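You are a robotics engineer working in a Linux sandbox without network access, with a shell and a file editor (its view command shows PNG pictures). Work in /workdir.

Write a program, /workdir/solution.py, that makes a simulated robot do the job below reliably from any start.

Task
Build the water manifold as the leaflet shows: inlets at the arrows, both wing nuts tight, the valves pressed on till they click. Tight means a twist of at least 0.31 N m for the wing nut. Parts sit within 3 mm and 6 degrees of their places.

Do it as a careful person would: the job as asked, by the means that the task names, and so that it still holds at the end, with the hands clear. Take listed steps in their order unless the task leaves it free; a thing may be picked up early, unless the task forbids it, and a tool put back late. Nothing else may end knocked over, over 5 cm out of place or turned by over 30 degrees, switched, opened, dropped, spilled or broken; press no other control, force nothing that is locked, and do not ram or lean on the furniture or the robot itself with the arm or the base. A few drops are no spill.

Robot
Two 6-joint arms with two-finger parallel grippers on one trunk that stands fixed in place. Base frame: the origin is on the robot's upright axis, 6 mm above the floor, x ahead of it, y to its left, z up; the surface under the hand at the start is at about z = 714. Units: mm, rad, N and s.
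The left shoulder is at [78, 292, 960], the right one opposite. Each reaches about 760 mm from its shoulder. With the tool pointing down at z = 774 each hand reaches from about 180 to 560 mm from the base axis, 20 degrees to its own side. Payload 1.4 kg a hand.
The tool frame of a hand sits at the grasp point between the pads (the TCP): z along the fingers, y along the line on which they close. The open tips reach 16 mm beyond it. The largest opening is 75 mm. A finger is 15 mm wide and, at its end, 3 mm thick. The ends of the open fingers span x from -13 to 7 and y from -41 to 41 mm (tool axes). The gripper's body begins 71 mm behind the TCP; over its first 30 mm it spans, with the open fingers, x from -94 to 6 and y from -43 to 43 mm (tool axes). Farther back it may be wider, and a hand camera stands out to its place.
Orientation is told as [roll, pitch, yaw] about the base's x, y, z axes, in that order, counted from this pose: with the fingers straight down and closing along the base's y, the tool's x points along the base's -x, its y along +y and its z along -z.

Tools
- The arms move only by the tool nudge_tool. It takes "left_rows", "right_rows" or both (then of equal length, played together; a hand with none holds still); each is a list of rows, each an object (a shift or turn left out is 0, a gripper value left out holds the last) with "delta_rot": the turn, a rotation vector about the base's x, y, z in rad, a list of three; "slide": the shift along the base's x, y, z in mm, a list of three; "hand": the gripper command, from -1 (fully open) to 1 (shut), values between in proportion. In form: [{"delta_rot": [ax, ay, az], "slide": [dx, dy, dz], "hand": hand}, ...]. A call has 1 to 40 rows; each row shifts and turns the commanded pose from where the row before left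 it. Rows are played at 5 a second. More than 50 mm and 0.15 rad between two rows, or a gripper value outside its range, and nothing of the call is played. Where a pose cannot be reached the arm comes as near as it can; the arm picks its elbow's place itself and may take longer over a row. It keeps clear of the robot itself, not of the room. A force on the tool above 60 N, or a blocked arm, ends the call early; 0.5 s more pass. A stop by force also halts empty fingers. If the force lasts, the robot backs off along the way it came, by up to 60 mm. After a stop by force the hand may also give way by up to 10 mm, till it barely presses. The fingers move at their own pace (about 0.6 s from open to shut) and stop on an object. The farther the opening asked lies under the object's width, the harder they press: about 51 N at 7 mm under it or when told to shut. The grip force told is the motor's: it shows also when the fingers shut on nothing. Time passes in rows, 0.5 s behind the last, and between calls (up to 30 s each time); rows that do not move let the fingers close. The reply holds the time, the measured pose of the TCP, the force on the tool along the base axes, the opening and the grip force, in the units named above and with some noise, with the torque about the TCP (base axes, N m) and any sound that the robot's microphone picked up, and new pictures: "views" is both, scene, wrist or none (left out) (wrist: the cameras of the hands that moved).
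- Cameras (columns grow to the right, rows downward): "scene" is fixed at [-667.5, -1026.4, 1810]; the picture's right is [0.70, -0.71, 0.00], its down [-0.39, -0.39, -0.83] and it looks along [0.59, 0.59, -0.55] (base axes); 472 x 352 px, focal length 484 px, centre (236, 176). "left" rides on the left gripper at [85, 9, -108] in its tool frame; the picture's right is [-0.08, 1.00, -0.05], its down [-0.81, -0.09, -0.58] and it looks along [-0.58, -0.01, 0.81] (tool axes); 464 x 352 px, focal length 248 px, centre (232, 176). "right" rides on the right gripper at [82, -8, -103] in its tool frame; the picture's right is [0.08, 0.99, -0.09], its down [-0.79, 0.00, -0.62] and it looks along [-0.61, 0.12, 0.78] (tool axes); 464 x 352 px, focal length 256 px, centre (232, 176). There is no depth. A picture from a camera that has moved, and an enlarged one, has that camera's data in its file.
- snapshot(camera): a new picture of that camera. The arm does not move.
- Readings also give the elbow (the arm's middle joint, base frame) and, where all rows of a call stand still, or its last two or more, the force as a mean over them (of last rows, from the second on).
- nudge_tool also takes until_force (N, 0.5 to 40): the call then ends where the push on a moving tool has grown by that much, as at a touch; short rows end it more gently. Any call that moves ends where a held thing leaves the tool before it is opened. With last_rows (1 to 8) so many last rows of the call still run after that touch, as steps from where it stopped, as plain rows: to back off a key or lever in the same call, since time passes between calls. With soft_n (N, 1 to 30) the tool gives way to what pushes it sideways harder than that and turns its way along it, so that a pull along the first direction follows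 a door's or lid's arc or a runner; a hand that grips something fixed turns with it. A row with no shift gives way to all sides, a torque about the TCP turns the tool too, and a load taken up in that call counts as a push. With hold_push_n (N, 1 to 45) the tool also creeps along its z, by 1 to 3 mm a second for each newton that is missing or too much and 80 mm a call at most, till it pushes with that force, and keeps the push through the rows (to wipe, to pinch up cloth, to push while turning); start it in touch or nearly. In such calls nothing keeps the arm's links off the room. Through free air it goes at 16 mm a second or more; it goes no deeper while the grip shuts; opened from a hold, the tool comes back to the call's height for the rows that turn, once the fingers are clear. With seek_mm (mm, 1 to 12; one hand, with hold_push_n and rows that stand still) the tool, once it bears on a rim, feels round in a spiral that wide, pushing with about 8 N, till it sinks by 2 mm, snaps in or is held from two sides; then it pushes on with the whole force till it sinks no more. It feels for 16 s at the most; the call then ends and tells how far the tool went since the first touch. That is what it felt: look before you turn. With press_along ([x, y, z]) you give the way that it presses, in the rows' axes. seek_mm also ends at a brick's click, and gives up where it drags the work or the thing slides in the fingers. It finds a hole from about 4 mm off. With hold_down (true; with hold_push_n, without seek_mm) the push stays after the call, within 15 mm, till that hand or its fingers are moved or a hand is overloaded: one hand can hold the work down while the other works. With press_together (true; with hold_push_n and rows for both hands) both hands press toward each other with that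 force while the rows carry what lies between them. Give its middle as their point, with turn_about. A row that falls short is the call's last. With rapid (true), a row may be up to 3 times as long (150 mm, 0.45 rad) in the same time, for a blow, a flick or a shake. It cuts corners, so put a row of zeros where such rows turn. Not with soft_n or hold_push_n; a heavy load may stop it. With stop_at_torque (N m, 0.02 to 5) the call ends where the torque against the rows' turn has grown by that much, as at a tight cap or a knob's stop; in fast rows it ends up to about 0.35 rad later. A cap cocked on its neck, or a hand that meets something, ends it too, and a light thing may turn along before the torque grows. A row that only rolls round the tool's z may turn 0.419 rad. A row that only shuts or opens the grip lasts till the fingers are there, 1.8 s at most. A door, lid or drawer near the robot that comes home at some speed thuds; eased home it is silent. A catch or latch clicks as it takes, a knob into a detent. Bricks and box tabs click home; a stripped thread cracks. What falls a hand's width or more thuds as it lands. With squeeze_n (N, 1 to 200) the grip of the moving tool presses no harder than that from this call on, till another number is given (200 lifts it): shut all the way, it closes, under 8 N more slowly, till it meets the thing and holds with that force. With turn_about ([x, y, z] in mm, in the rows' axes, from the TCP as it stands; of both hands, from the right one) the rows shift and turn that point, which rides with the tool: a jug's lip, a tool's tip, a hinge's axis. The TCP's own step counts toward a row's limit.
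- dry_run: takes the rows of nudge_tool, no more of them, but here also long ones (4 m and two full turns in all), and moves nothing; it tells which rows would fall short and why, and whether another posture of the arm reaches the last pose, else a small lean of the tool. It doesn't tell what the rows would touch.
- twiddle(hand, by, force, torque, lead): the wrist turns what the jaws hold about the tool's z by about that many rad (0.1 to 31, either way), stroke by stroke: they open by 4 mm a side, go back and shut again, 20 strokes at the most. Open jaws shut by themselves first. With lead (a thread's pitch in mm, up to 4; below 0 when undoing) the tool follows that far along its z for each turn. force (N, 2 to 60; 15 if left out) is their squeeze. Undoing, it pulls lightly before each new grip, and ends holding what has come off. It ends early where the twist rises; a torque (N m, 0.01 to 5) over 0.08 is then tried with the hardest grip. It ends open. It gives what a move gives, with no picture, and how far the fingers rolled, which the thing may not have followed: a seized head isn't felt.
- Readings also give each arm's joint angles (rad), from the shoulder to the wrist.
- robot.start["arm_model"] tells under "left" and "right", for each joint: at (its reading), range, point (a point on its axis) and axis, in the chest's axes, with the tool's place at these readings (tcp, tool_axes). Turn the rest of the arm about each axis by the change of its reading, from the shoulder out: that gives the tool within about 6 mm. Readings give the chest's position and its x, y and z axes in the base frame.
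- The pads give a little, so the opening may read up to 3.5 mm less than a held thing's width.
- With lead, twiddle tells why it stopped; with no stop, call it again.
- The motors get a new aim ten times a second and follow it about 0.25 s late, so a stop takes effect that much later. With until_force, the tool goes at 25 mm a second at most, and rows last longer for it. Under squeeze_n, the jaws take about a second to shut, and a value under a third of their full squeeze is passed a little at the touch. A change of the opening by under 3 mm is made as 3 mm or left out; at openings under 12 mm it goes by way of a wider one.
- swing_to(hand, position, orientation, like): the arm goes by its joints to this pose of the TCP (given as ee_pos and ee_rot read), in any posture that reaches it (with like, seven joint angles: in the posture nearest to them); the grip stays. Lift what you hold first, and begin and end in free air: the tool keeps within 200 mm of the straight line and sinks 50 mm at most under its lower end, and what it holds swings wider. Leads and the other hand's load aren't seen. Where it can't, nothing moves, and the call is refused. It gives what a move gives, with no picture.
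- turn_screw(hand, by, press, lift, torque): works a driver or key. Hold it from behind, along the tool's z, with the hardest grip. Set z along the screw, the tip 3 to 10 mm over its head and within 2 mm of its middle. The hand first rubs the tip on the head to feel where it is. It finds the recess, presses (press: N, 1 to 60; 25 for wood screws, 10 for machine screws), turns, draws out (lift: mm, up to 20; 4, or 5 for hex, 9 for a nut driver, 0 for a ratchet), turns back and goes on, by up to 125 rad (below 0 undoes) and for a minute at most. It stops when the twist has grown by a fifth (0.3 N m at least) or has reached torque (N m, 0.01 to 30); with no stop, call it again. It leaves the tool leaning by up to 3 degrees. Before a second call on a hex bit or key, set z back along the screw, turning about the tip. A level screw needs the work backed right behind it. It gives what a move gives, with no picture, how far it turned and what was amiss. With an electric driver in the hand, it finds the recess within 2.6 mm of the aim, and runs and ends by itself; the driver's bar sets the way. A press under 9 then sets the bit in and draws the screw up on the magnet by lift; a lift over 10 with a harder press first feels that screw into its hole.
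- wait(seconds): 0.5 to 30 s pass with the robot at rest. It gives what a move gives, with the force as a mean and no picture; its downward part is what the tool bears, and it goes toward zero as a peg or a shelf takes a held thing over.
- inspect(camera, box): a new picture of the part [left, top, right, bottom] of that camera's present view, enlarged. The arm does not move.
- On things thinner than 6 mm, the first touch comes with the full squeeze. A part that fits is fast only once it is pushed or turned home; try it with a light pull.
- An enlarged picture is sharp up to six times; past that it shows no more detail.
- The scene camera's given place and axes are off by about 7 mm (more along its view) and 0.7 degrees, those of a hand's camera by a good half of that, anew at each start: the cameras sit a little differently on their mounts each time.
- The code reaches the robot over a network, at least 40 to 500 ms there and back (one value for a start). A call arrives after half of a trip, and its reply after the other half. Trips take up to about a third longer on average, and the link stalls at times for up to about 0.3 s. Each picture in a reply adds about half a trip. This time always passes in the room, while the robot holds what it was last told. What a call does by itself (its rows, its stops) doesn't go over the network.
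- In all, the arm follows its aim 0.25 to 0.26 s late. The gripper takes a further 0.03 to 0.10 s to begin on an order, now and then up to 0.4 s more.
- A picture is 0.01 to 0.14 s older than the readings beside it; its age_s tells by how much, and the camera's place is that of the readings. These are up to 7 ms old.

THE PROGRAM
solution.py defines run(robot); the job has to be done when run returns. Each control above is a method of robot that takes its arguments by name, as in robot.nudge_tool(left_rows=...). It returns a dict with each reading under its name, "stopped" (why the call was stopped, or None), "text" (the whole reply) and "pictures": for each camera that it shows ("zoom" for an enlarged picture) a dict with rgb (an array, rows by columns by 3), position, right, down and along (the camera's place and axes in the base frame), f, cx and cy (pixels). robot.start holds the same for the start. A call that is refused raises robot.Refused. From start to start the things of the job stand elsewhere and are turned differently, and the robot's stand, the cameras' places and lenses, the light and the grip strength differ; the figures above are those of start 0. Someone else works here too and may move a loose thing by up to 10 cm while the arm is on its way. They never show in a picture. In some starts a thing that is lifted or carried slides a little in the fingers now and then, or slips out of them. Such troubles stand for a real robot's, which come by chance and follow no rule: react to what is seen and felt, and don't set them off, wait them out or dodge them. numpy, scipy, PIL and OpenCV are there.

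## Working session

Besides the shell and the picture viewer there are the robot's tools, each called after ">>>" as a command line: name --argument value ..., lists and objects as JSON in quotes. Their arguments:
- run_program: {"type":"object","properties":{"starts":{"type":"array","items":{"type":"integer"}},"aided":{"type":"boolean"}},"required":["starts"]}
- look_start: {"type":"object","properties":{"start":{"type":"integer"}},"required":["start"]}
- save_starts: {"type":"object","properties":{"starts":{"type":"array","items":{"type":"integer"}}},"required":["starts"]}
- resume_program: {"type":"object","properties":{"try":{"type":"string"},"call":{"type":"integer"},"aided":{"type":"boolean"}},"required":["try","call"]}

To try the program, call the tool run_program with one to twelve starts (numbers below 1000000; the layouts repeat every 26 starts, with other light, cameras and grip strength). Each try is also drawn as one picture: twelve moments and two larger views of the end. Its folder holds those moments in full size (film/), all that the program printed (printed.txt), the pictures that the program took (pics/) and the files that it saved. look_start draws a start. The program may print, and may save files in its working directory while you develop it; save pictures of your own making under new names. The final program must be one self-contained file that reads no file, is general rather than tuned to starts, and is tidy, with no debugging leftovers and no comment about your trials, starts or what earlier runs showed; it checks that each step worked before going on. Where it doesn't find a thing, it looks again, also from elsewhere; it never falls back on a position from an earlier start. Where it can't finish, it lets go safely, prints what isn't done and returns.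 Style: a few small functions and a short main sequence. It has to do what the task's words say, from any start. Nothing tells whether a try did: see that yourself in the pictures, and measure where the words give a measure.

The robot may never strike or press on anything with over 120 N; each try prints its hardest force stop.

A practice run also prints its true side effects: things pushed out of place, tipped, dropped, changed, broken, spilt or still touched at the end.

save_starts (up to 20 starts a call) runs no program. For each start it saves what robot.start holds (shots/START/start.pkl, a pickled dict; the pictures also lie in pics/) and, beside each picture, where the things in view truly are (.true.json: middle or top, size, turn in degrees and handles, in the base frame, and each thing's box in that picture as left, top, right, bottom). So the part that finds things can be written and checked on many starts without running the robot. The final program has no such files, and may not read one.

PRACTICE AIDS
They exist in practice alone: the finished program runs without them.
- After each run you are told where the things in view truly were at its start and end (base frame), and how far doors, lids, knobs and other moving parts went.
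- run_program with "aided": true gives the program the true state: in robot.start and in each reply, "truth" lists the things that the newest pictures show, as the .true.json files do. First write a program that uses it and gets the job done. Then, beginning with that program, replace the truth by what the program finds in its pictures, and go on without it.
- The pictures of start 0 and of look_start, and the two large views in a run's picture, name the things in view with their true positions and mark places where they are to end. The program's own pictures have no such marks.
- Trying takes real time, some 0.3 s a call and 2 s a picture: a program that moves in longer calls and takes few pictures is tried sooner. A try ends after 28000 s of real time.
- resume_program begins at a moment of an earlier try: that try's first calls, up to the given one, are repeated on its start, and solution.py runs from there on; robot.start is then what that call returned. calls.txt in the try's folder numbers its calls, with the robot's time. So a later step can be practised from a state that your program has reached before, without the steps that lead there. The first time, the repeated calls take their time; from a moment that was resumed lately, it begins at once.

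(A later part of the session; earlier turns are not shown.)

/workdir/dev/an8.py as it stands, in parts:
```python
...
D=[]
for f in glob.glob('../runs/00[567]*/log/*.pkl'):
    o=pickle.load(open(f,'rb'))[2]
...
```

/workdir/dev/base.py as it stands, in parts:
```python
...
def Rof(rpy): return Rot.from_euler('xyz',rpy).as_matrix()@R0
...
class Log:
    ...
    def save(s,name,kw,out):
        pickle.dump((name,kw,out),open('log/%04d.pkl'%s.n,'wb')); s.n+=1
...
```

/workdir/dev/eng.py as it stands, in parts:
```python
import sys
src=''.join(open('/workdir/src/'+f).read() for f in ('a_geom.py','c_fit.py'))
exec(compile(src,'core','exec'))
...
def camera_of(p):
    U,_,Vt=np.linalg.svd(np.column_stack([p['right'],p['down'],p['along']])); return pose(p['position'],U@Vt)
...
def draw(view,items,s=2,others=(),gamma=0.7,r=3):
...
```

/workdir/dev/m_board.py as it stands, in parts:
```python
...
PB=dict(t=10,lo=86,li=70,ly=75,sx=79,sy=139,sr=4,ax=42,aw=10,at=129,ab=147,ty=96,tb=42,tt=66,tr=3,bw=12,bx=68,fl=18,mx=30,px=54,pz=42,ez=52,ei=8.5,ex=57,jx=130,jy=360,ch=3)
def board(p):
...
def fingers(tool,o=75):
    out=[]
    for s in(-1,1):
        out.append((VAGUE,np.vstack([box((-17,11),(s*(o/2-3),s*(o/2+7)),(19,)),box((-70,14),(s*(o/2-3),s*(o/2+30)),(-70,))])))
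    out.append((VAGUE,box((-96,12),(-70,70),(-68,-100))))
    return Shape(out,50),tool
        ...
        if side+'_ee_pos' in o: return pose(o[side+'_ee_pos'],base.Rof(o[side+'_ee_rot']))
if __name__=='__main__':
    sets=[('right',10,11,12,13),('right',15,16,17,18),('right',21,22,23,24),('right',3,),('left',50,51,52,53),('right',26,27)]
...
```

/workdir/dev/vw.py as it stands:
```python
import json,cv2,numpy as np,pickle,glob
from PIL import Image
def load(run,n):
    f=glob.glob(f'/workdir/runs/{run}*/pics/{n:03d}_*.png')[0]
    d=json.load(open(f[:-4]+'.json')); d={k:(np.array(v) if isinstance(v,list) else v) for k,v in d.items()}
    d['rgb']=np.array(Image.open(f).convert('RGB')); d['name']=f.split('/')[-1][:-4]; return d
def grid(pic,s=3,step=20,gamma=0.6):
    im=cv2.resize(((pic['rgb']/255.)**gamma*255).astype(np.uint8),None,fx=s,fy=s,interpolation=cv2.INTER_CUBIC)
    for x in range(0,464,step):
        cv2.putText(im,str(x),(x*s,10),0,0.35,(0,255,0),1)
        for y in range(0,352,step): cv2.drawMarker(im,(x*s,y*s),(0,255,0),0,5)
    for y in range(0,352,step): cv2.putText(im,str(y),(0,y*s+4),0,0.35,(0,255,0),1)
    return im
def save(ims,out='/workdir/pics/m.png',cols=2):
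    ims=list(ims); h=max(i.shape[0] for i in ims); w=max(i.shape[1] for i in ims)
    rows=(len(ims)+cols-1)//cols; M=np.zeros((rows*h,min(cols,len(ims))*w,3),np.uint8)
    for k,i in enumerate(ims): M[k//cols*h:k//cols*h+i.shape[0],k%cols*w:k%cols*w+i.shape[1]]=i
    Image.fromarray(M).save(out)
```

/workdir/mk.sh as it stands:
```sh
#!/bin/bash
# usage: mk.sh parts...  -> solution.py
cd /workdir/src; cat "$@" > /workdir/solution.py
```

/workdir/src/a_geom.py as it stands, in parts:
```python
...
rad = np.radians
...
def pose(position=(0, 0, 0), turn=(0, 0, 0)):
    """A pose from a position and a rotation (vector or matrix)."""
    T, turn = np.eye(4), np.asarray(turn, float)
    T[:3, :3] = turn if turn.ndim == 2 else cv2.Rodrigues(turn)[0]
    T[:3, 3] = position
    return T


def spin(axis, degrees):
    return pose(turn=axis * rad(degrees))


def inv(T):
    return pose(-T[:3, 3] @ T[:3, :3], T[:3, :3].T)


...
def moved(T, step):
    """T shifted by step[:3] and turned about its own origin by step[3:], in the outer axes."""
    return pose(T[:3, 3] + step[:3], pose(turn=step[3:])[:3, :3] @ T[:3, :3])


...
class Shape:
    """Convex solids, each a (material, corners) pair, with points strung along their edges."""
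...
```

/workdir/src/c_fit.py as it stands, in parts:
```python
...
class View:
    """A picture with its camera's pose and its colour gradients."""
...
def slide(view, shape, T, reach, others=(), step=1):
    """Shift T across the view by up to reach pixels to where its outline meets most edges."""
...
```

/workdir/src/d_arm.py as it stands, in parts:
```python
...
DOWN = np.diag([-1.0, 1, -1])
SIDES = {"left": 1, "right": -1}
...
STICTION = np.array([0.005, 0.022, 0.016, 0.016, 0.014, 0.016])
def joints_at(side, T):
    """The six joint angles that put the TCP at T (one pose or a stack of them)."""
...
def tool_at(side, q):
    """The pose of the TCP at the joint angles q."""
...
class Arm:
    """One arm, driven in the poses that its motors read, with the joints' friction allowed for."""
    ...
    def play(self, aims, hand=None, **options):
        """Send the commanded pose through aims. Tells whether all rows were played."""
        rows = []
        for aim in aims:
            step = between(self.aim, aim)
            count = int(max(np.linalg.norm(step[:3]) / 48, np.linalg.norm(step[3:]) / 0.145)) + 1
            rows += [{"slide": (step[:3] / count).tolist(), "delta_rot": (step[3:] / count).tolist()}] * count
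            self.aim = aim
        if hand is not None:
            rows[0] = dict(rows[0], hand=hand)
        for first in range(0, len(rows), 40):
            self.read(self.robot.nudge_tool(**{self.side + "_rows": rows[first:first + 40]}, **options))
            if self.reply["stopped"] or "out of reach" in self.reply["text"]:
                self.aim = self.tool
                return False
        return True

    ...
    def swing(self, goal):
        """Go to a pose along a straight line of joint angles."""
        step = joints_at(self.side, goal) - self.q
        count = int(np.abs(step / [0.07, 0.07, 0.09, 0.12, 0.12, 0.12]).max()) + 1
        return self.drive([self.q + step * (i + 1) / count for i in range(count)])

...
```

>>> run_program --starts '[0,3,8,14]' --aided true

```text
start 0: the program ran to its end; ended at 283 s after 200 calls; force stops 0; side effects: none; picture: runs/008_start0/film.png
truly, at the start (base frame, mm): red manifold bar middle [402.0, 173.0, 752.0], turned -178.0 degrees; blue manifold bar middle [415.0, -237.0, 752.0], turned -178.0 degrees; clamp strap middle [426.0, 224.0, 742.0], turned 89.0 degrees; clamp strap middle [455.0, -297.0, 742.0], turned 93.0 degrees; wing nut middle [288.0, 261.0, 736.0], turned -115.0 degrees; wing nut middle [318.0, -321.0, 736.0], turned -37.0 degrees; red valve middle [340.0, 351.0, 724.0], turned -89.0 degrees; red valve middle [457.0, 287.0, 739.0], turned 144.0 degrees; blue valve middle [472.0, -338.0, 756.0], turned -80.0 degrees; blue valve middle [583.0, -347.0, 724.0], turned -16.0 degrees; manifold backboard middle [409.0, -32.0, 763.0], turned -88.0 degrees; manifold job board middle [409.0, -32.0, 726.0], turned -88.0 degrees; work light middle [158.0, -712.0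, 882.0], turned -42.0 degrees
truly, at the end (base frame, mm): red manifold bar middle [402.0, 173.0, 752.0], turned -178.0 degrees; blue manifold bar middle [415.0, -237.0, 752.0], turned -178.0 degrees; clamp strap middle [426.0, 224.0, 742.0], turned 89.0 degrees; clamp strap middle [455.0, -297.0, 742.0], turned 93.0 degrees; wing nut middle [318.0, -321.0, 736.0], turned -37.0 degrees; red valve middle [340.0, 351.0, 724.0], turned -89.0 degrees; red valve middle [457.0, 287.0, 739.0], turned 144.0 degrees; blue valve middle [472.0, -338.0, 756.0], turned -80.0 degrees; blue valve middle [583.0, -347.0, 724.0], turned -16.0 degrees
 -14.0], [8.0, 20.0, 6.0, 7.0, 21.0, 18.0]]
left pos [3.43 2.64 1.76 1.37 2.12 2.12] ang [0.48 0.26 0.25 0.37 0.19 0.45] lead [[-2.0, -31.0, -24.0, -17.0, -12.0, -16.0], [7.0, 19.0, 20.0, 18.0, 21.0, 12.0]]
right pos [5.62 1.71 0.86 1.43 0.87 1.94] ang [0.88 0.27 0.14 0.26 0.1  0.33] lead [[-10.0, -15.0, -16.0, -13.0, -16.0, -17.0], [-4.0, 19.0, 17.0, 10.0, 13.0, 9.0]]
right pos [6.29 1.08 1.16 0.72 0.83 0.49] ang [1.28 0.09 0.33 0.17 0.28 0.03] lead [[-8.0, -19.0, -20.0, -11.0, -13.0, -16.0], [-2.0, 19.0, 12.0, 10.0, 23.0, 10.0]]
right pos [2.43 2.56 2.06 0.84 0.64 0.66] ang [0.95 0.73 0.78 0.17 0.14 0.22] lead [[-7.0, -20.0, -23.0, -13.0, -19.0, -13.0], [8.0, 18.0, 10.0, 17.0, 17.0, 12.0]]
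right pos [3.61 2.36 1.88 1.1  1.08 0.97] ang [0.71 0.57 0.23 0.3  0.16 0.24] lead [[-0.0, -28.0, -15.0, -12.0, -16.0, -13.0], [5.0, 14.0, 15.0, 15.0, 15.0, 11.0]]
right pos [2.98 1.29 0.94 1.57 0.57 0.23] ang [0.47 0.25 0.09 0.22 0.27 0.09] lead [[-9.0, -28.0, -22.0, -11.0, -16.0, -14.0], [2.0, 23.0, 11.0, 14.0, 14.0, 10.0]]
right pos [3.65 1.19 1.43 1.58 1.16 0.35] ang [0.81 0.3  0.45 0.26 0.34 0.08] lead [[-9.0, -13.0, -22.0, -11.0, -10.0, -17.0], [-2.0, 21.0, 11.0, 15.0, 19.0, 9.0]]
right pos [0.76 1.83 2.54 2.49 2.16 1.69] ang [1.04 0.33 0.59 0.46 0.48 0.41] lead [[-8.0, -15.0, -16.0, -10.0, -22.0, -15.0], [6.0, 26.0, 14.0, 15.0, 17.0, 12.0]]
right pos [4.75 2.64 2.35 2.46 3.39 2.5 ] ang [1.06 0.59 0.13 0.59 0.33 0.24] lead [[-8.0, -18.0, -31.0, -11.0, -15.0, -14.0], [-1.0, 27.0, 2.0, 17.0, 16.0, 9.0]]
right pos [4.44 1.08 0.92 0.94 1.2  0.19] ang [0.38 0.06 0.3  0.29 0.3  0.18] lead [[-5.0, -18.0, -32.0, -13.0, -12.0, -16.0], [0.0, 27.0, 11.0, 27.0, 15.0, 11.0]]
right pos [1.29 1.83 2.23 6.02 4.73 0.73] ang [0.5  0.26 0.47 0.9  0.82 0.25] lead [[-3.0, -15.0, -16.0, -14.0, -8.0, -15.0], [4.0, 23.0, 13.0, 18.0, 11.0, 13.0]]
right pos [4.94 3.12 3.22 1.28 2.05 1.41] ang [0.78 0.36 0.56 0.12 0.15 0.2 ] lead [[-4.0, -27.0, -25.0, -10.0, -12.0, -12.0], [1.0, 18.0, 6.0, 16.0, 9.0, 12.0]]
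right pos [5.85 2.27 2.81 1.36 0.87 2.1 ] ang [1.56 0.39 0.31 0.24 0.57 0.66] lead [[-7.0, -12.0, -16.0, -14.0, -12.0, -15.0], [-2.0, 11.0, 13.0, 12.0, 15.0, 13.0]]
right pos [3.39 1.27 1.55 2.24 1.33 0.66] ang [0.71 0.46 0.23 0.27 0.22 0.13] lead [[-6.0, -10.0, -27.0, -8.0, -12.0, -13.0], [8.0, 18.0, 6.0, 18.0, 15.0, 12.0]]
right pos [7.07 2.12 3.17 2.01 2.1  1.63] ang [1.06 0.56 0.54 0.42 0.28 0.42] lead [[-11.0, -27.0, -21.0, -6.0, -9.0, -14.0], [-2.0, 15.0, 11.0, 15.0, 15.0, 10.0]]

start 3: the program ran to its end; ended at 287 s after 200 calls; force stops 0; side effects: none; picture: runs/008_start3/film.png
truly, at the start (base frame, mm): red manifold bar middle [511.0, 264.0, 760.0], turned -174.0 degrees; blue manifold bar middle [555.0, -144.0, 760.0], turned -174.0 degrees; clamp strap middle [531.0, 322.0, 749.0], turned 98.0 degrees; clamp strap middle [601.0, -193.0, 749.0], turned 90.0 degrees; wing nut middle [416.0, 373.0, 743.0], turned 152.0 degrees; wing nut middle [529.0, -248.0, 743.0], turned -143.0 degrees; red valve middle [538.0, 442.0, 731.0], turned -85.0 degrees; red valve middle [586.0, 451.0, 738.0], turned 110.0 degrees; blue valve middle [603.0, -230.0, 763.0], turned -80.0 degrees; blue valve middle [746.0, -266.0, 731.0], turned 160.0 degrees; work light middle [334.0, -637.0, 890.0], turned -38.0 degrees
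truly, at the end (base frame, mm): red manifold bar middle [511.0, 264.0, 760.0], turned -174.0 degrees; blue manifold bar middle [555.0, -144.0, 760.0], turned -174.0 degrees; clamp strap middle [531.0, 322.0, 749.0], turned 98.0 degrees; clamp strap middle [601.0, -193.0, 749.0], turned 90.0 degrees; wing nut middle [416.0, 373.0, 743.0], turned 152.0 degrees; wing nut middle [529.0, -248.0, 743.0], turned -143.0 degrees; red valve middle [538.0, 442.0, 731.0], turned -85.0 degrees; red valve middle [586.0, 451.0, 738.0], turned 110.0 degrees; blue valve middle [603.0, -230.0, 763.0], turned -80.0 degrees; blue valve middle [746.0, -266.0, 731.0], turned 160.0 degrees; work light middle [334.0, -637.0, 890.0], turned -38.0 degrees
 -13.0, -17.0, -9.0], [3.0, 19.0, 17.0, 5.0, 18.0, 11.0]]
left pos [5.73 4.56 5.97 1.   1.62 0.42] ang [1.09 0.64 1.05 0.18 0.27 0.12] lead [[-1.0, -29.0, -16.0, -13.0, -13.0, -9.0], [11.0, 20.0, 11.0, 4.0, 12.0, 13.0]]
right pos [3.19 2.46 2.81 2.99 2.21 1.05] ang [0.83 0.45 0.27 0.48 0.23 0.31] lead [[-6.0, -24.0, -18.0, -16.0, -14.0, -15.0], [-1.0, 18.0, 13.0, 13.0, 12.0, 17.0]]
right pos [2.11 1.33 0.3  0.83 1.06 1.93] ang [0.79 0.36 0.13 0.14 0.45 0.17] lead [[-8.0, -28.0, -15.0, -16.0, -12.0, -15.0], [-1.0, 18.0, 13.0, 15.0, 17.0, 16.0]]
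right pos [3.41 2.31 0.38 1.18 0.56 1.52] ang [0.76 0.28 0.15 0.14 0.07 0.29] lead [[-6.0, -23.0, -18.0, -14.0, -14.0, -15.0], [6.0, 13.0, 16.0, 11.0, 16.0, 16.0]]
right pos [7.05 4.79 0.96 0.84 2.12 0.53] ang [0.83 0.46 0.15 0.21 0.26 0.3 ] lead [[-6.0, -23.0, -11.0, -17.0, -13.0, -14.0], [3.0, 21.0, 20.0, 7.0, 15.0, 14.0]]
right pos [3.16 1.92 1.36 1.39 0.63 1.16] ang [0.35 0.56 0.21 0.23 0.14 0.22] lead [[-6.0, -28.0, -9.0, -15.0, -14.0, -15.0], [0.0, 21.0, 18.0, 5.0, 15.0, 14.0]]
right pos [5.27 1.64 1.88 1.59 1.33 2.42] ang [1.   0.29 0.22 0.15 0.12 0.19] lead [[-2.0, -32.0, -9.0, -16.0, -12.0, -13.0], [3.0, 18.0, 12.0, 3.0, 21.0, 14.0]]
right pos [6.61 1.49 0.84 0.83 1.45 1.08] ang [1.26 0.35 0.16 0.19 0.27 0.19] lead [[-3.0, -29.0, -8.0, -19.0, -12.0, -13.0], [2.0, 17.0, 19.0, 10.0, 20.0, 16.0]]
right pos [3.38 1.95 0.55 1.08 0.52 1.44] ang [0.75 0.48 0.18 0.17 0.31 0.23] lead [[-6.0, -29.0, -9.0, -16.0, -11.0, -13.0], [2.0, 17.0, 21.0, 9.0, 20.0, 17.0]]
right pos [1.39 3.47 1.96 4.42 5.62 2.39] ang [0.46 0.67 0.34 0.45 0.91 0.4 ] lead [[-6.0, -30.0, -13.0, -14.0, -13.0, -12.0], [7.0, 15.0, 15.0, 7.0, 17.0, 16.0]]
right pos [2.88 2.27 2.4  2.48 1.57 1.82] ang [0.84 0.52 0.47 0.46 0.26 0.21] lead [[-1.0, -30.0, -13.0, -15.0, -11.0, -13.0], [6.0, 15.0, 17.0, 7.0, 14.0, 15.0]]
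right pos [0.31 1.52 0.94 1.22 0.33 0.81] ang [0.24 0.17 0.24 0.28 0.15 0.1 ] lead [[-1.0, -30.0, -13.0, -13.0, -10.0, -13.0], [9.0, 20.0, 17.0, 8.0, 11.0, 16.0]]
right pos [3.17 2.35 0.57 0.89 0.54 4.04] ang [0.79 0.38 0.35 0.2  0.25 0.9 ] lead [[-8.0, -21.0, -13.0, -12.0, -7.0, -15.0], [5.0, 8.0, 17.0, 8.0, 15.0, 13.0]]
right pos [6.57 4.88 1.53 1.07 0.83 2.07] ang [1.18 0.53 0.28 0.22 0.18 0.25] lead [[-8.0, -30.0, -6.0, -16.0, -12.0, -15.0], [7.0, 19.0, 26.0, 5.0, 18.0, 17.0]]
right pos [6.79 2.18 1.69 1.49 3.55 0.92] ang [0.97 0.46 0.31 0.22 0.5  0.15] lead [[-3.0, -42.0, -1.0, -16.0, -11.0, -15.0], [3.0, 18.0, 28.0, 4.0, 13.0, 16.0]]

start 8: the program ran to its end; ended at 281 s after 200 calls; force stops 0; side effects: none; picture: runs/008_start8/film.png
truly, at the start (base frame, mm): red manifold bar middle [442.0, -228.0, 754.0], turned 179.0 degrees; blue manifold bar middle [447.0, 181.0, 754.0], turned 179.0 degrees; clamp strap middle [473.0, 244.0, 743.0], turned 101.0 degrees; clamp strap middle [457.0, -289.0, 742.0], turned 97.0 degrees; wing nut middle [376.0, 307.0, 738.0], turned -27.0 degrees; wing nut middle [357.0, -318.0, 738.0], turned 14.0 degrees; red valve middle [490.0, 371.0, 725.0], turned -35.0 degrees; red valve middle [595.0, 365.0, 725.0], turned 25.0 degrees; blue valve middle [468.0, -362.0, 757.0], turned -96.0 degrees; blue valve middle [630.0, -342.0, 725.0], turned 160.0 degrees; manifold backboard middle [445.0, -24.0, 765.0], turned -91.0 degrees; manifold job board middle [445.0, -24.0, 728.0], turned -91.0 degrees
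truly, at the end (base frame, mm): red manifold bar middle [442.0, -228.0, 754.0], turned 179.0 degrees; blue manifold bar middle [447.0, 181.0, 754.0], turned 179.0 degrees; clamp strap middle [473.0, 244.0, 743.0], turned 101.0 degrees; clamp strap middle [457.0, -289.0, 742.0], turned 97.0 degrees; wing nut middle [376.0, 307.0, 738.0], turned -27.0 degrees; wing nut middle [357.0, -318.0, 738.0], turned 14.0 degrees; red valve middle [490.0, 371.0, 725.0], turned -35.0 degrees; red valve middle [595.0, 365.0, 725.0], turned 25.0 degrees; blue valve middle [468.0, -362.0, 757.0], turned -96.0 degrees; blue valve middle [630.0, -342.0, 725.0], turned 160.0 degrees; work light middle [164.0, -692.0, 884.0], turned -45.0 degrees
 -15.0, -11.0], [-1.0, 22.0, 15.0, 16.0, 16.0, 6.0]]
left pos [1.64 1.03 1.35 6.14 1.67 1.65] ang [0.83 0.18 0.25 1.08 0.41 0.35] lead [[-3.0, -26.0, -6.0, -16.0, -14.0, -12.0], [2.0, 21.0, 16.0, 14.0, 17.0, 7.0]]
right pos [4.98 2.7  4.57 0.71 1.19 1.69] ang [1.09 0.46 0.6  0.37 0.25 0.33] lead [[-1.0, -16.0, -18.0, -14.0, -15.0, -13.0], [4.0, 22.0, 8.0, 17.0, 14.0, 19.0]]
right pos [2.53 2.84 3.62 1.49 2.24 0.79] ang [0.32 0.54 0.66 0.5  0.44 0.34] lead [[-5.0, -24.0, -21.0, -20.0, -13.0, -11.0], [3.0, 29.0, 21.0, 12.0, 19.0, 18.0]]
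right pos [5.1  1.58 2.89 2.41 0.54 0.42] ang [0.78 0.52 0.58 0.47 0.16 0.25] lead [[-3.0, -28.0, -16.0, -20.0, -13.0, -11.0], [6.0, 19.0, 17.0, 12.0, 15.0, 19.0]]
right pos [4.11 1.32 1.49 1.49 0.88 1.13] ang [1.22 0.53 0.62 0.57 0.23 0.22] lead [[-7.0, -21.0, -15.0, -13.0, -16.0, -11.0], [3.0, 14.0, 17.0, 17.0, 10.0, 20.0]]
right pos [1.99 1.67 2.59 1.21 1.6  2.82] ang [0.89 0.32 0.8  0.5  0.55 0.76] lead [[-8.0, -13.0, -14.0, -10.0, -15.0, -11.0], [3.0, 9.0, 16.0, 17.0, 15.0, 17.0]]
right pos [4.29 2.47 1.01 2.09 0.89 1.63] ang [0.96 0.29 0.33 0.41 0.55 0.46] lead [[-2.0, -13.0, -9.0, -12.0, -14.0, -13.0], [7.0, 17.0, 16.0, 8.0, 23.0, 18.0]]
right pos [4.2  1.71 2.56 2.07 1.5  0.7 ] ang [0.89 0.48 0.43 0.35 0.16 0.38] lead [[-3.0, -15.0, -18.0, -17.0, -14.0, -12.0], [4.0, 9.0, 14.0, 10.0, 21.0, 17.0]]
right pos [3.1  1.23 1.59 1.31 1.19 1.13] ang [1.02 0.35 0.29 0.36 0.12 0.19] lead [[-1.0, -16.0, -19.0, -13.0, -12.0, -11.0], [7.0, 15.0, 15.0, 15.0, 20.0, 21.0]]
right pos [1.92 1.12 0.85 1.3  1.21 0.42] ang [0.79 0.57 0.17 0.2  0.24 0.08] lead [[1.0, -15.0, -17.0, -13.0, -12.0, -11.0], [10.0, 19.0, 13.0, 12.0, 16.0, 20.0]]
right pos [2.94 0.35 0.27 1.05 0.57 0.53] ang [0.5  0.14 0.09 0.26 0.11 0.14] lead [[-4.0, -19.0, -16.0, -19.0, -15.0, -10.0], [10.0, 18.0, 13.0, 12.0, 16.0, 19.0]]
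right pos [4.22 1.26 2.31 2.24 1.78 1.17] ang [0.93 0.5  0.42 0.35 0.43 0.16] lead [[1.0, -17.0, -22.0, -19.0, -18.0, -13.0], [6.0, 17.0, 12.0, 11.0, 9.0, 17.0]]
right pos [6.65 1.15 0.83 1.1  1.15 0.79] ang [1.14 0.59 0.36 0.2  0.09 0.17] lead [[1.0, -15.0, -13.0, -14.0, -15.0, -12.0], [9.0, 21.0, 10.0, 7.0, 10.0, 18.0]]
right pos [6.39 4.47 1.   1.59 0.59 0.81] ang [0.38 0.7  0.48 0.24 0.34 0.09] lead [[1.0, -30.0, -16.0, -13.0, -16.0, -10.0], [7.0, 21.0, 10.0, 15.0, 10.0, 20.0]]
right pos [3.51 1.59 1.47 0.83 0.44 0.54] ang [0.61 0.56 0.68 0.32 0.11 0.45] lead [[-8.0, -30.0, -15.0, -9.0, -20.0, -10.0], [7.0, 25.0, 12.0, 13.0, 15.0, 14.0]]

start 14: the program ran to its end; ended at 329 s after 200 calls; force stops 0; side effects: none; picture: runs/008_start14/film.png
truly, at the start (base frame, mm): red manifold bar middle [399.0, -241.0, 750.0], turned 176.0 degrees; blue manifold bar middle [426.0, 169.0, 750.0], turned 176.0 degrees; clamp strap middle [480.0, 235.0, 740.0], turned 88.0 degrees; clamp strap middle [434.0, -322.0, 736.0], turned 95.0 degrees; wing nut middle [347.0, 345.0, 719.0], turned -164.0 degrees; wing nut middle [307.0, -299.0, 734.0], turned 43.0 degrees; red valve middle [445.0, 338.0, 726.0], turned 68.0 degrees; red valve middle [556.0, 303.0, 738.0], turned -39.0 degrees; blue valve middle [412.0, -381.0, 754.0], turned -88.0 degrees; blue valve middle [496.0, -347.0, 739.0], turned 62.0 degrees; manifold backboard middle [413.0, -36.0, 762.0], turned -94.0 degrees; manifold job board middle [413.0, -36.0, 724.0], turned -94.0 degrees; manifold leaflet middle [674.0, -105.0, 844.0], turned -93.0 degrees
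truly, at the end (base frame, mm): red manifold bar middle [399.0, -241.0, 750.0], turned 176.0 degrees; blue manifold bar middle [426.0, 169.0, 750.0], turned 176.0 degrees; clamp strap middle [480.0, 235.0, 740.0], turned 88.0 degrees; clamp strap middle [434.0, -322.0, 736.0], turned 95.0 degrees; wing nut middle [307.0, -299.0, 734.0], turned 43.0 degrees; red valve middle [556.0, 303.0, 738.0], turned -39.0 degrees; blue valve middle [412.0, -381.0, 754.0], turned -88.0 degrees; blue valve middle [496.0, -347.0, 739.0], turned 62.0 degrees
13.0, -14.0, -13.0], [1.0, 22.0, 10.0, 18.0, 16.0, 9.0]]
left pos [2.29 1.68 4.49 1.2  1.99 0.91] ang [0.74 0.31 0.58 0.31 0.43 0.18] lead [[-4.0, -24.0, -23.0, -18.0, -14.0, -13.0], [4.0, 22.0, 14.0, 17.0, 12.0, 9.0]]
right pos [4.52 3.21 0.85 2.08 0.99 0.26] ang [0.41 0.68 0.21 0.48 0.22 0.16] lead [[-3.0, -23.0, -19.0, -10.0, -18.0, -13.0], [9.0, 16.0, 13.0, 10.0, 18.0, 15.0]]
right pos [3.98 1.67 0.73 2.44 1.31 1.27] ang [0.84 0.73 0.71 0.86 0.69 0.32] lead [[-9.0, -14.0, -22.0, -12.0, -13.0, -16.0], [4.0, 8.0, 15.0, 15.0, 20.0, 16.0]]
right pos [4.64 2.17 1.28 1.08 2.24 0.62] ang [0.91 0.24 0.09 0.11 0.55 0.15] lead [[-9.0, -14.0, -19.0, -13.0, -17.0, -16.0], [1.0, 16.0, 10.0, 14.0, 19.0, 10.0]]
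right pos [3.14 0.19 1.64 1.03 0.8  0.93] ang [0.51 0.13 0.15 0.15 0.11 0.16] lead [[-6.0, -14.0, -16.0, -13.0, -16.0, -13.0], [4.0, 18.0, 12.0, 9.0, 20.0, 11.0]]
right pos [1.73 1.   2.96 1.03 0.68 0.43] ang [0.65 0.31 0.7  0.36 0.15 0.13] lead [[-4.0, -13.0, -18.0, -19.0, -24.0, -17.0], [9.0, 11.0, 17.0, 7.0, 15.0, 11.0]]
right pos [1.92 1.02 1.04 0.77 1.46 0.43] ang [0.46 0.15 0.28 0.2  0.58 0.06] lead [[-6.0, -18.0, -17.0, -18.0, -17.0, -15.0], [8.0, 12.0, 20.0, 10.0, 16.0, 8.0]]
right pos [2.64 2.93 1.66 1.8  0.98 1.91] ang [0.46 0.51 0.36 0.39 0.27 0.33] lead [[-3.0, -22.0, -14.0, -20.0, -16.0, -14.0], [4.0, 8.0, 17.0, 8.0, 21.0, 5.0]]
right pos [3.16 1.93 1.09 1.56 1.91 1.4 ] ang [1.08 0.4  0.22 0.27 0.17 0.27] lead [[0.0, -22.0, -20.0, -13.0, -14.0, -10.0], [8.0, 16.0, 14.0, 14.0, 17.0, 16.0]]
right pos [2.48 2.17 0.99 0.32 0.48 0.42] ang [0.79 0.4  0.13 0.05 0.05 0.09] lead [[-1.0, -15.0, -20.0, -13.0, -14.0, -16.0], [4.0, 19.0, 15.0, 13.0, 19.0, 15.0]]
right pos [2.19 1.95 0.92 2.3  2.23 1.34] ang [0.81 0.52 0.46 0.43 0.55 0.46] lead [[1.0, -16.0, -17.0, -14.0, -14.0, -10.0], [8.0, 13.0, 11.0, 12.0, 9.0, 13.0]]
right pos [1.78 1.24 1.23 1.9  1.86 1.25] ang [0.49 0.49 0.26 0.54 0.49 0.21] lead [[-1.0, -16.0, -17.0, -25.0, -11.0, -16.0], [9.0, 12.0, 16.0, 5.0, 10.0, 16.0]]
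right pos [3.57 1.06 1.25 0.45 0.8  0.99] ang [0.9  0.18 0.29 0.17 0.23 0.26] lead [[1.0, -16.0, -13.0, -20.0, -17.0, -12.0], [6.0, 14.0, 14.0, 12.0, 10.0, 11.0]]
right pos [2.33 2.15 1.78 1.4  0.66 1.  ] ang [1.14 0.62 0.25 0.27 0.23 0.38] lead [[-1.0, -27.0, -12.0, -24.0, -12.0, -9.0], [4.0, 15.0, 19.0, 8.0, 20.0, 15.0]]
right pos [1.29 1.06 3.   0.52 0.74 1.01] ang [0.48 0.28 0.54 0.16 0.17 0.35] lead [[-1.0, -29.0, -17.0, -13.0, -12.0, -16.0], [5.0, 22.0, 17.0, 8.0, 20.0, 15.0]]
```

```bash
cd /workdir/dev; sed -i "s/('a_geom.py','c_fit.py')/('a_geom.py','c_fit.py','d_arm.py')/" eng.py; cat > an9.py <<'E'
from eng import *
def replay(run):
    fs=sorted(glob.glob(run+'/log/*.pkl')); o=pickle.load(open(fs[0],'rb'))[2]
    rd=lambda o,s:pose(o[s+'_ee_pos'],Rotation.from_euler('xyz',o[s+'_ee_rot']).as_matrix()@DOWN)
    aim={s:rd(o,s) for s in SIDES}; q={s:joints_at(s,aim[s]) for s in SIDES}; out=[]
    for f in fs[1:]:
        n,kw,o=pickle.load(open(f,'rb'))
        if n!='nudge_tool': continue
        for s in SIDES:
            if s+'_rows' in kw:
                for r in kw[s+'_rows']: aim[s]=moved(aim[s],np.r_[r['slide'],r['delta_rot']])
                qn=joints_at(s,rd(o,s)); out.append((s,len(kw[s+'_rows']),joints_at(s,aim[s]),q[s],qn,o['t'])); q[s]=qn
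    return out
if __name__=='__main__':
  for run in sorted(glob.glob('../runs/008*')):
    D=replay(run)
    for s in SIDES:
        d=[x for x in D if x[0]==s and x[1]<=2]
        c=np.array([x[2] for x in d]);a=np.array([x[3] for x in d]);b=np.array([x[4] for x in d])
        t=''
        for j in range(6):
            m=(b-a)[:,j]*1e3; l=(c-b)[:,j]*1e3
            t+=' | %5.1f~%3.1f %5.1f~%3.1f'%(l[m>2].mean(),l[m>2].std(),l[m<-2].mean(),l[m<-2].std())
        print(run[-8:],s[0],t)
  D=replay('../runs/008_start3')
  for x in [x for x in D if x[0]=='right'][1:36]:
    print('%2d %6.1f'%(x[1],x[5]),'pull',((x[2]-x[3])*1e3).round().astype(int),'moved',((x[4]-x[3])*1e3).round().astype(int),'left',((x[2]-x[4])*1e3).round().astype(int))
E
python3 an9.py 2>/dev/null
```

```text
8_start0 l  |   3.5~4.9  -5.6~4.2 |  18.5~11.9 -17.6~15.2 |   4.3~12.1 -17.9~9.5 |   8.9~8.4  -8.8~6.7 |  12.6~6.1 -14.3~4.1 |  14.7~2.8 -13.0~2.3
8_start0 r  |   1.7~4.6  -7.2~3.9 |  17.2~6.9 -15.0~7.8 |   8.8~6.5 -20.5~6.3 |  13.4~6.1  -7.3~9.6 |  15.8~4.3 -12.3~5.8 |   9.4~5.6 -13.1~6.1
_start14 l  |   5.1~3.2  -6.3~4.4 |  11.0~11.8 -16.8~7.7 |  14.6~6.6 -16.6~9.8 |  13.8~5.5 -15.2~5.7 |  15.8~2.7 -13.9~2.8 |   7.9~4.0 -11.8~3.3
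_start14 r  |   6.0~2.5  -1.4~3.5 |   9.5~10.0 -13.6~5.3 |  12.9~5.1 -15.7~8.1 |   7.7~8.2 -13.6~10.1 |  16.0~5.7 -13.8~5.0 |  11.9~3.6 -14.0~3.4
8_start3 l  |   4.0~3.7  -4.3~4.0 |  18.7~10.1 -24.7~6.6 |   9.2~10.0 -12.5~11.2 |   9.6~6.8 -10.9~5.2 |  14.0~3.1 -13.2~5.6 |   9.2~7.0 -10.2~2.1
8_start3 r  |   2.6~3.7  -4.4~3.1 |  12.0~8.8 -25.4~8.0 |  16.9~7.2  -1.8~15.5 |   3.5~9.9 -10.2~9.1 |  13.7~6.5 -10.2~4.9 |  13.9~6.9 -13.2~3.8
8_start8 l  |   2.5~2.5  -3.1~2.9 |  15.4~8.6 -23.7~11.1 |  12.8~8.5 -15.6~6.4 |  11.5~6.9 -12.6~6.0 |  12.4~5.2 -11.7~2.9 |   7.2~3.3 -11.6~3.6
8_start8 r  |   5.7~3.1  -2.8~2.8 |  14.4~7.9 -18.2~10.4 |   9.5~6.9 -16.7~5.1 |  11.4~7.4 -11.9~7.2 |  12.7~6.8 -15.2~2.8 |  15.8~6.1 -10.3~4.1
16  146.9 pull [ 991  661 -386 -653 -106 1443] moved [ 991  644 -374 -629  -91 1420] left [  0  17 -12 -24 -15  22]
 2  148.0 pull [-13 -21  20 -29 -16  26] moved [ -6  -3   1 -15  -3   7] left [ -7 -18  18 -15 -14  20]
 2  149.1 pull [  3 -20  20  18  18   1] moved [3 0 9 1 5 0] left [  0 -19  11  17  13   0]
 2  150.2 pull [ -9 -21 -20  24 -18 -18] moved [-3  1 -3  8 -4 -3] left [ -6 -22 -16  16 -14 -15]
 2  151.3 pull [  1 -24 -19 -19   1  22] moved [ 3 -1 -1 -3  0  6] left [ -2 -24 -18 -16   1  16]
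 2  152.4 pull [ -9 -26 -20  17  15 -20] moved [-4 -2 -3  5  4 -6] left [ -5 -24 -17  12  11 -14]
 1  153.3 pull [ -5 -24 -17  12  11 -14] moved [ 0  1 -2  2  0 -2] left [ -5 -25 -16  10  11 -12]
 7  155.5 pull [ -74 -221  227 -202  207 -679] moved [ -64 -193  207 -186  181 -653] left [-10 -28  20 -16  26 -26]
 2  156.6 pull [-13 -30  25  -2  35 -34] moved [ -5  -2   9  -1  18 -16] left [ -8 -28  16   0  17 -18]
 2  157.9 pull [ -4 -30 -19  15 -18  22] moved [ 0  0 -6  5 -4  3] left [ -4 -30 -14   9 -14  19]
 2  159.0 pull [ -4 -31  20 -20   2  20] moved [ 1 -2  1 -2  2  3] left [ -5 -30  19 -19   1  17]
 2  160.3 pull [ -5  -6  21 -21 -15 -21] moved [ 0  1  1 -5 -5 -8] left [ -5  -7  20 -15 -11 -13]
 2  161.4 pull [ -5 -31  21  13  22  23] moved [-1 -4 11 -3  5  7] left [ -4 -27  10  16  16  16]
 1  162.3 pull [ -4 -27  10  16  16  16] moved [ 0  1 -2  5  0  1] left [ -4 -28  12  11  16  15]
10  165.2 pull [ 142 -331  340   48 -257 -859] moved [ 135 -309  322   40 -241 -839] left [  7 -22  18   7 -15 -21]
 2  166.2 pull [ 12  25  22 -23 -18 -25] moved [  4  11   7 -10  -4 -11] left [  8  14  15 -14 -14 -14]
 2  167.3 pull [ 11 -28 -16  12   1  21] moved [ 6 -4 -1  1 -2  5] left [  5 -24 -15  11   4  16]
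 2  168.4 pull [-10 -25   0  11  19   1] moved [-5 -3  1  0  3 -1] left [ -5 -22  -1  11  16   1]
 2  169.5 pull [  9  17 -17  -1   0  17] moved [ 3  1  2 -3 -1  1] left [  6  16 -19   2   1  16]
 2  170.6 pull [  0  17 -21  15   1   0] moved [-1  5 -3  4  0 -2] left [  1  11 -18  11   1   2]
 1  171.6 pull [  1  11 -18  11   1   2] moved [0 0 0 0 0 0] left [  1  11 -18  11   1   2]
15  175.4 pull [ -129   869 -1206   283   137   101] moved [ -123   848 -1196   275   120    79] left [ -6  21 -10   8  17  22]
 2  176.5 pull [  0  27  23 -17   2  25] moved [ 1  6 -4  4 -1  7] left [ -1  21  27 -20   3  18]
 2  177.6 pull [ -7  22  36 -24  18 -17] moved [  0  -2  22 -13   2  -3] left [ -7  24  13 -12  16 -14]
 2  178.7 pull [ -8  27 -23  16   1  20] moved [ -2   6 -13   9   1   3] left [ -6  20 -10   7   0  17]
 2  179.8 pull [  6 -25  19 -16 -15 -16] moved [ 5 -2 -1  1 -3 -3] left [  1 -23  20 -17 -12 -13]
 2  180.9 pull [-10  -1  23 -20  19  18] moved [-5  1  2 -2  5  5] left [ -6  -2  21 -18  14  13]
 1  181.8 pull [ -6  -2  21 -18  14  13] moved [0 0 0 0 0 0] left [ -6  -2  21 -18  14  13]
10  184.6 pull [  -3 -613  829  131 -110 -310] moved [   5 -587  812  123  -97 -293] left [ -8 -25  17   8 -14 -17]
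 2  185.7 pull [-12 -27 -14   9 -14 -19] moved [-4  0 -4  8  0 -4] left [ -8 -27 -11   2 -14 -14]
 2  186.8 pull [-10 -30   4 -24 -15  16] moved [-3 -1  3 -7 -1  2] left [ -7 -28   1 -17 -14  14]
 2  187.9 pull [  3 -29 -14  -6   1  -1] moved [ 4  0 -3  1  2 -1] left [ -1 -29 -10  -7  -1   0]
 2  189.0 pull [-10 -29   4 -18 -15   0] moved [-4 -1  1 -4 -1  0] left [ -6 -28   3 -14 -14   0]
 2  190.1 pull [  1  -3 -11   7   0   0] moved [ 1  3 -2  2  3 -1] left [ 0 -6 -9  5 -3  1]
 1  191.0 pull [ 0 -6 -9  5 -3  1] moved [0 0 0 0 0 0] left [ 0 -6 -9  5 -3  1]
```

```bash
cd /workdir; cat > src/x_pulse.py <<'E'

import sys; sys.path.insert(0,'/workdir/dev')
from base import Log
import pickle
def run(robot):
    rb=robot; rng=np.random.default_rng(1); rec=[]
    for s in SIDES:
        A=Arm(rb,s)
        for k,G in enumerate([pose((400,200*SIDES[s],900),DOWN),pose((540,150*SIDES[s],900),spin(Y,-30)[:3,:3]@DOWN)]):
            A.swing(G)
            for i in range(90):
                q=A.q; on=rng.random(6)<0.4
                pull=on*rng.choice([-1,1],6)*(STICTION*rng.uniform(0.4,1.5,6)+rng.uniform(0,0.008,6))
                pull=np.where(np.abs(q-joints_at(s,G))>0.02,np.abs(pull)*np.sign(joints_at(s,G)-q),pull)
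                n=[2,4][i%2]
                A.play([tool_at(s,q+pull)]*n+[tool_at(s,q)])
                rec.append((s,k,n,pull,A.q-q))
        A.swing(pose((250,380*SIDES[s],1000),DOWN))
    pickle.dump(rec,open('rec.pkl','wb'))
E
./mk.sh a_geom.py d_arm.py x_pulse.py; cd dev; cat > an10.py <<'E'
from m_board import *
import base
PB.update(t=12.3,lo=86,li=70.5,ly=75,sx=78,sy=138,ax=42,at=128,ab=147,ty=95.4,tb=44,tt=66,bw=12,bx=68,fl=22.8,mx=30.4,px=54.2,pz=44,ez=53,ei=9,ex=57,jx=128)
sh=Shape(board(PB),4); out=[]
for run,(c,yaw) in {'008_start0':((409,-32,729),2),'008_start3':((533,60,736),6),'008_start8':((445,-24,730),-1),'008_start14':((413,-36,727),-4)}.items():
    _,rec=pickle.load(open(f'../runs/{run}/rec.pkl','rb')); B0=pose(c,Z*rad(yaw)); ims=[]
    for s,n in rec:
        o=pickle.load(open(f'../runs/{run}/log/%04d.pkl'%n,'rb'))[2]; p=o['pictures'][s]; v=View(p,camera_of(p)); tool=pose(o[s+'_ee_pos'],base.Rof(o[s+'_ee_rot'])); oth=[fingers(tool)]
        best=(0,)
        for r in(-4,-2,0,2,4):
            T=pose(v.camera[:3,3],v.camera[:3,2]*rad(r))@pose(-v.camera[:3,3])@B0
            T,sc=slide(v,sh,T,36,oth,2); T,qq,_=fit([v],sh,T,oth,(30,.1),(10,8,5,3,2))
            if qq>best[0]: best=qq,T
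            if qq>0.8: break
        qq,T=best; true=B0@inv(T)@tool
        out.append((run,s,n,qq,tool,true,T,B0,p)); ims.append(draw(v,[(sh,T)],1,oth))
    print(run,np.array([o[3] for o in out if o[0]==run]))
    save(ims[::2][:12],f'/workdir/pics/{run}.png',4)
pickle.dump(out,open('cal.pkl','wb'))
E
time python3 an10.py
```

```text
008_start0 [0.87 0.76 0.83 0.81 0.48 0.91 0.83 0.86 0.88 0.49 0.8  0.91 0.92 0.76 0.8  0.97 0.8  0.86 0.75 0.86 0.91 0.91 0.81 0.95 0.91 0.77 0.87 0.9 ]
008_start3 [0.84 0.92 0.71 0.92 0.83 0.89 0.93 0.85 0.92 0.76 0.8  0.88 0.94 0.81 0.8  0.69 0.68 0.85 0.81 0.81 0.73 0.64 0.86 0.78 0.77 0.63 0.97 0.87]
008_start8 [0.94 0.93 0.92 0.76 0.81 0.92 0.86 0.86 0.7  0.81 0.89 0.58 0.89 0.9  0.9  0.9  0.71 0.75 0.75 0.95 0.75 0.91 0.81 0.85 0.81 0.83 0.74 0.9 ]
008_start14 [0.92 0.79 0.81 0.85 0.8  0.64 0.91 0.88 0.92 0.85 0.81 0.83 0.94 0.77 1.   0.87 0.93 0.99 0.85 0.79 0.89 0.91 0.87 0.73 0.9  0.95 0.86 0.91]
real	0m29.703s
user	0m28.182s
sys	0m1.955s
```

>>> run_program --starts '[3,8]'

```text
start 3: the program ran to its end; ended at 560 s after 366 calls; force stops 0; side effects: none; picture: runs/009_start3/film.png
truly, at the start (base frame, mm): red manifold bar middle [511.0, 264.0, 760.0], turned -174.0 degrees; blue manifold bar middle [555.0, -144.0, 760.0], turned -174.0 degrees; clamp strap middle [531.0, 322.0, 749.0], turned 98.0 degrees; clamp strap middle [601.0, -193.0, 749.0], turned 90.0 degrees; wing nut middle [416.0, 373.0, 743.0], turned 152.0 degrees; wing nut middle [529.0, -248.0, 743.0], turned -143.0 degrees; red valve middle [538.0, 442.0, 731.0], turned -85.0 degrees; red valve middle [586.0, 451.0, 738.0], turned 110.0 degrees; blue valve middle [603.0, -230.0, 763.0], turned -80.0 degrees; blue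 valve middle [746.0, -266.0, 731.0], turned 160.0 degrees; work light middle [334.0, -637.0, 890.0], turned -38.0 degrees
truly, at the end (base frame, mm): red manifold bar middle [511.0, 264.0, 760.0], turned -174.0 degrees; blue manifold bar middle [555.0, -144.0, 760.0], turned -174.0 degrees; clamp strap middle [531.0, 322.0, 749.0], turned 98.0 degrees; clamp strap middle [601.0, -193.0, 749.0], turned 90.0 degrees; wing nut middle [416.0, 373.0, 743.0], turned 152.0 degrees; wing nut middle [529.0, -248.0, 743.0], turned -143.0 degrees; red valve middle [538.0, 442.0, 731.0], turned -85.0 degrees; red valve middle [586.0, 451.0, 738.0], turned 110.0 degrees; blue valve middle [603.0, -230.0, 763.0], turned -80.0 degrees; blue valve middle [746.0, -266.0, 731.0], turned 160.0 degrees; work light middle [334.0, -637.0, 890.0], turned -38.0 degrees

start 8: the program ran to its end; ended at 535 s after 366 calls; force stops 0; side effects: none; picture: runs/009_start8/film.png
truly, at the start (base frame, mm): red manifold bar middle [442.0, -228.0, 754.0], turned 179.0 degrees; blue manifold bar middle [447.0, 181.0, 754.0], turned 179.0 degrees; clamp strap middle [473.0, 244.0, 743.0], turned 101.0 degrees; clamp strap middle [457.0, -289.0, 742.0], turned 97.0 degrees; wing nut middle [376.0, 307.0, 738.0], turned -27.0 degrees; wing nut middle [357.0, -318.0, 738.0], turned 14.0 degrees; red valve middle [490.0, 371.0, 725.0], turned -35.0 degrees; red valve middle [595.0, 365.0, 725.0], turned 25.0 degrees; blue valve middle [468.0, -362.0, 757.0], turned -96.0 degrees; blue valve middle [630.0, -342.0, 725.0], turned 160.0 degrees; manifold backboard middle [445.0, -24.0, 765.0], turned -91.0 degrees; manifold job board middle [445.0, -24.0, 728.0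], turned -91.0 degrees
truly, at the end (base frame, mm): red manifold bar middle [442.0, -228.0, 754.0], turned 179.0 degrees; blue manifold bar middle [447.0, 181.0, 754.0], turned 179.0 degrees; clamp strap middle [473.0, 244.0, 743.0], turned 101.0 degrees; clamp strap middle [457.0, -289.0, 742.0], turned 97.0 degrees; wing nut middle [376.0, 307.0, 738.0], turned -27.0 degrees; wing nut middle [357.0, -318.0, 738.0], turned 14.0 degrees; red valve middle [490.0, 371.0, 725.0], turned -35.0 degrees; red valve middle [595.0, 365.0, 725.0], turned 25.0 degrees; blue valve middle [468.0, -362.0, 757.0], turned -96.0 degrees; blue valve middle [630.0, -342.0, 725.0], turned 160.0 degrees; work light middle [164.0, -692.0, 884.0], turned -45.0 degrees
```

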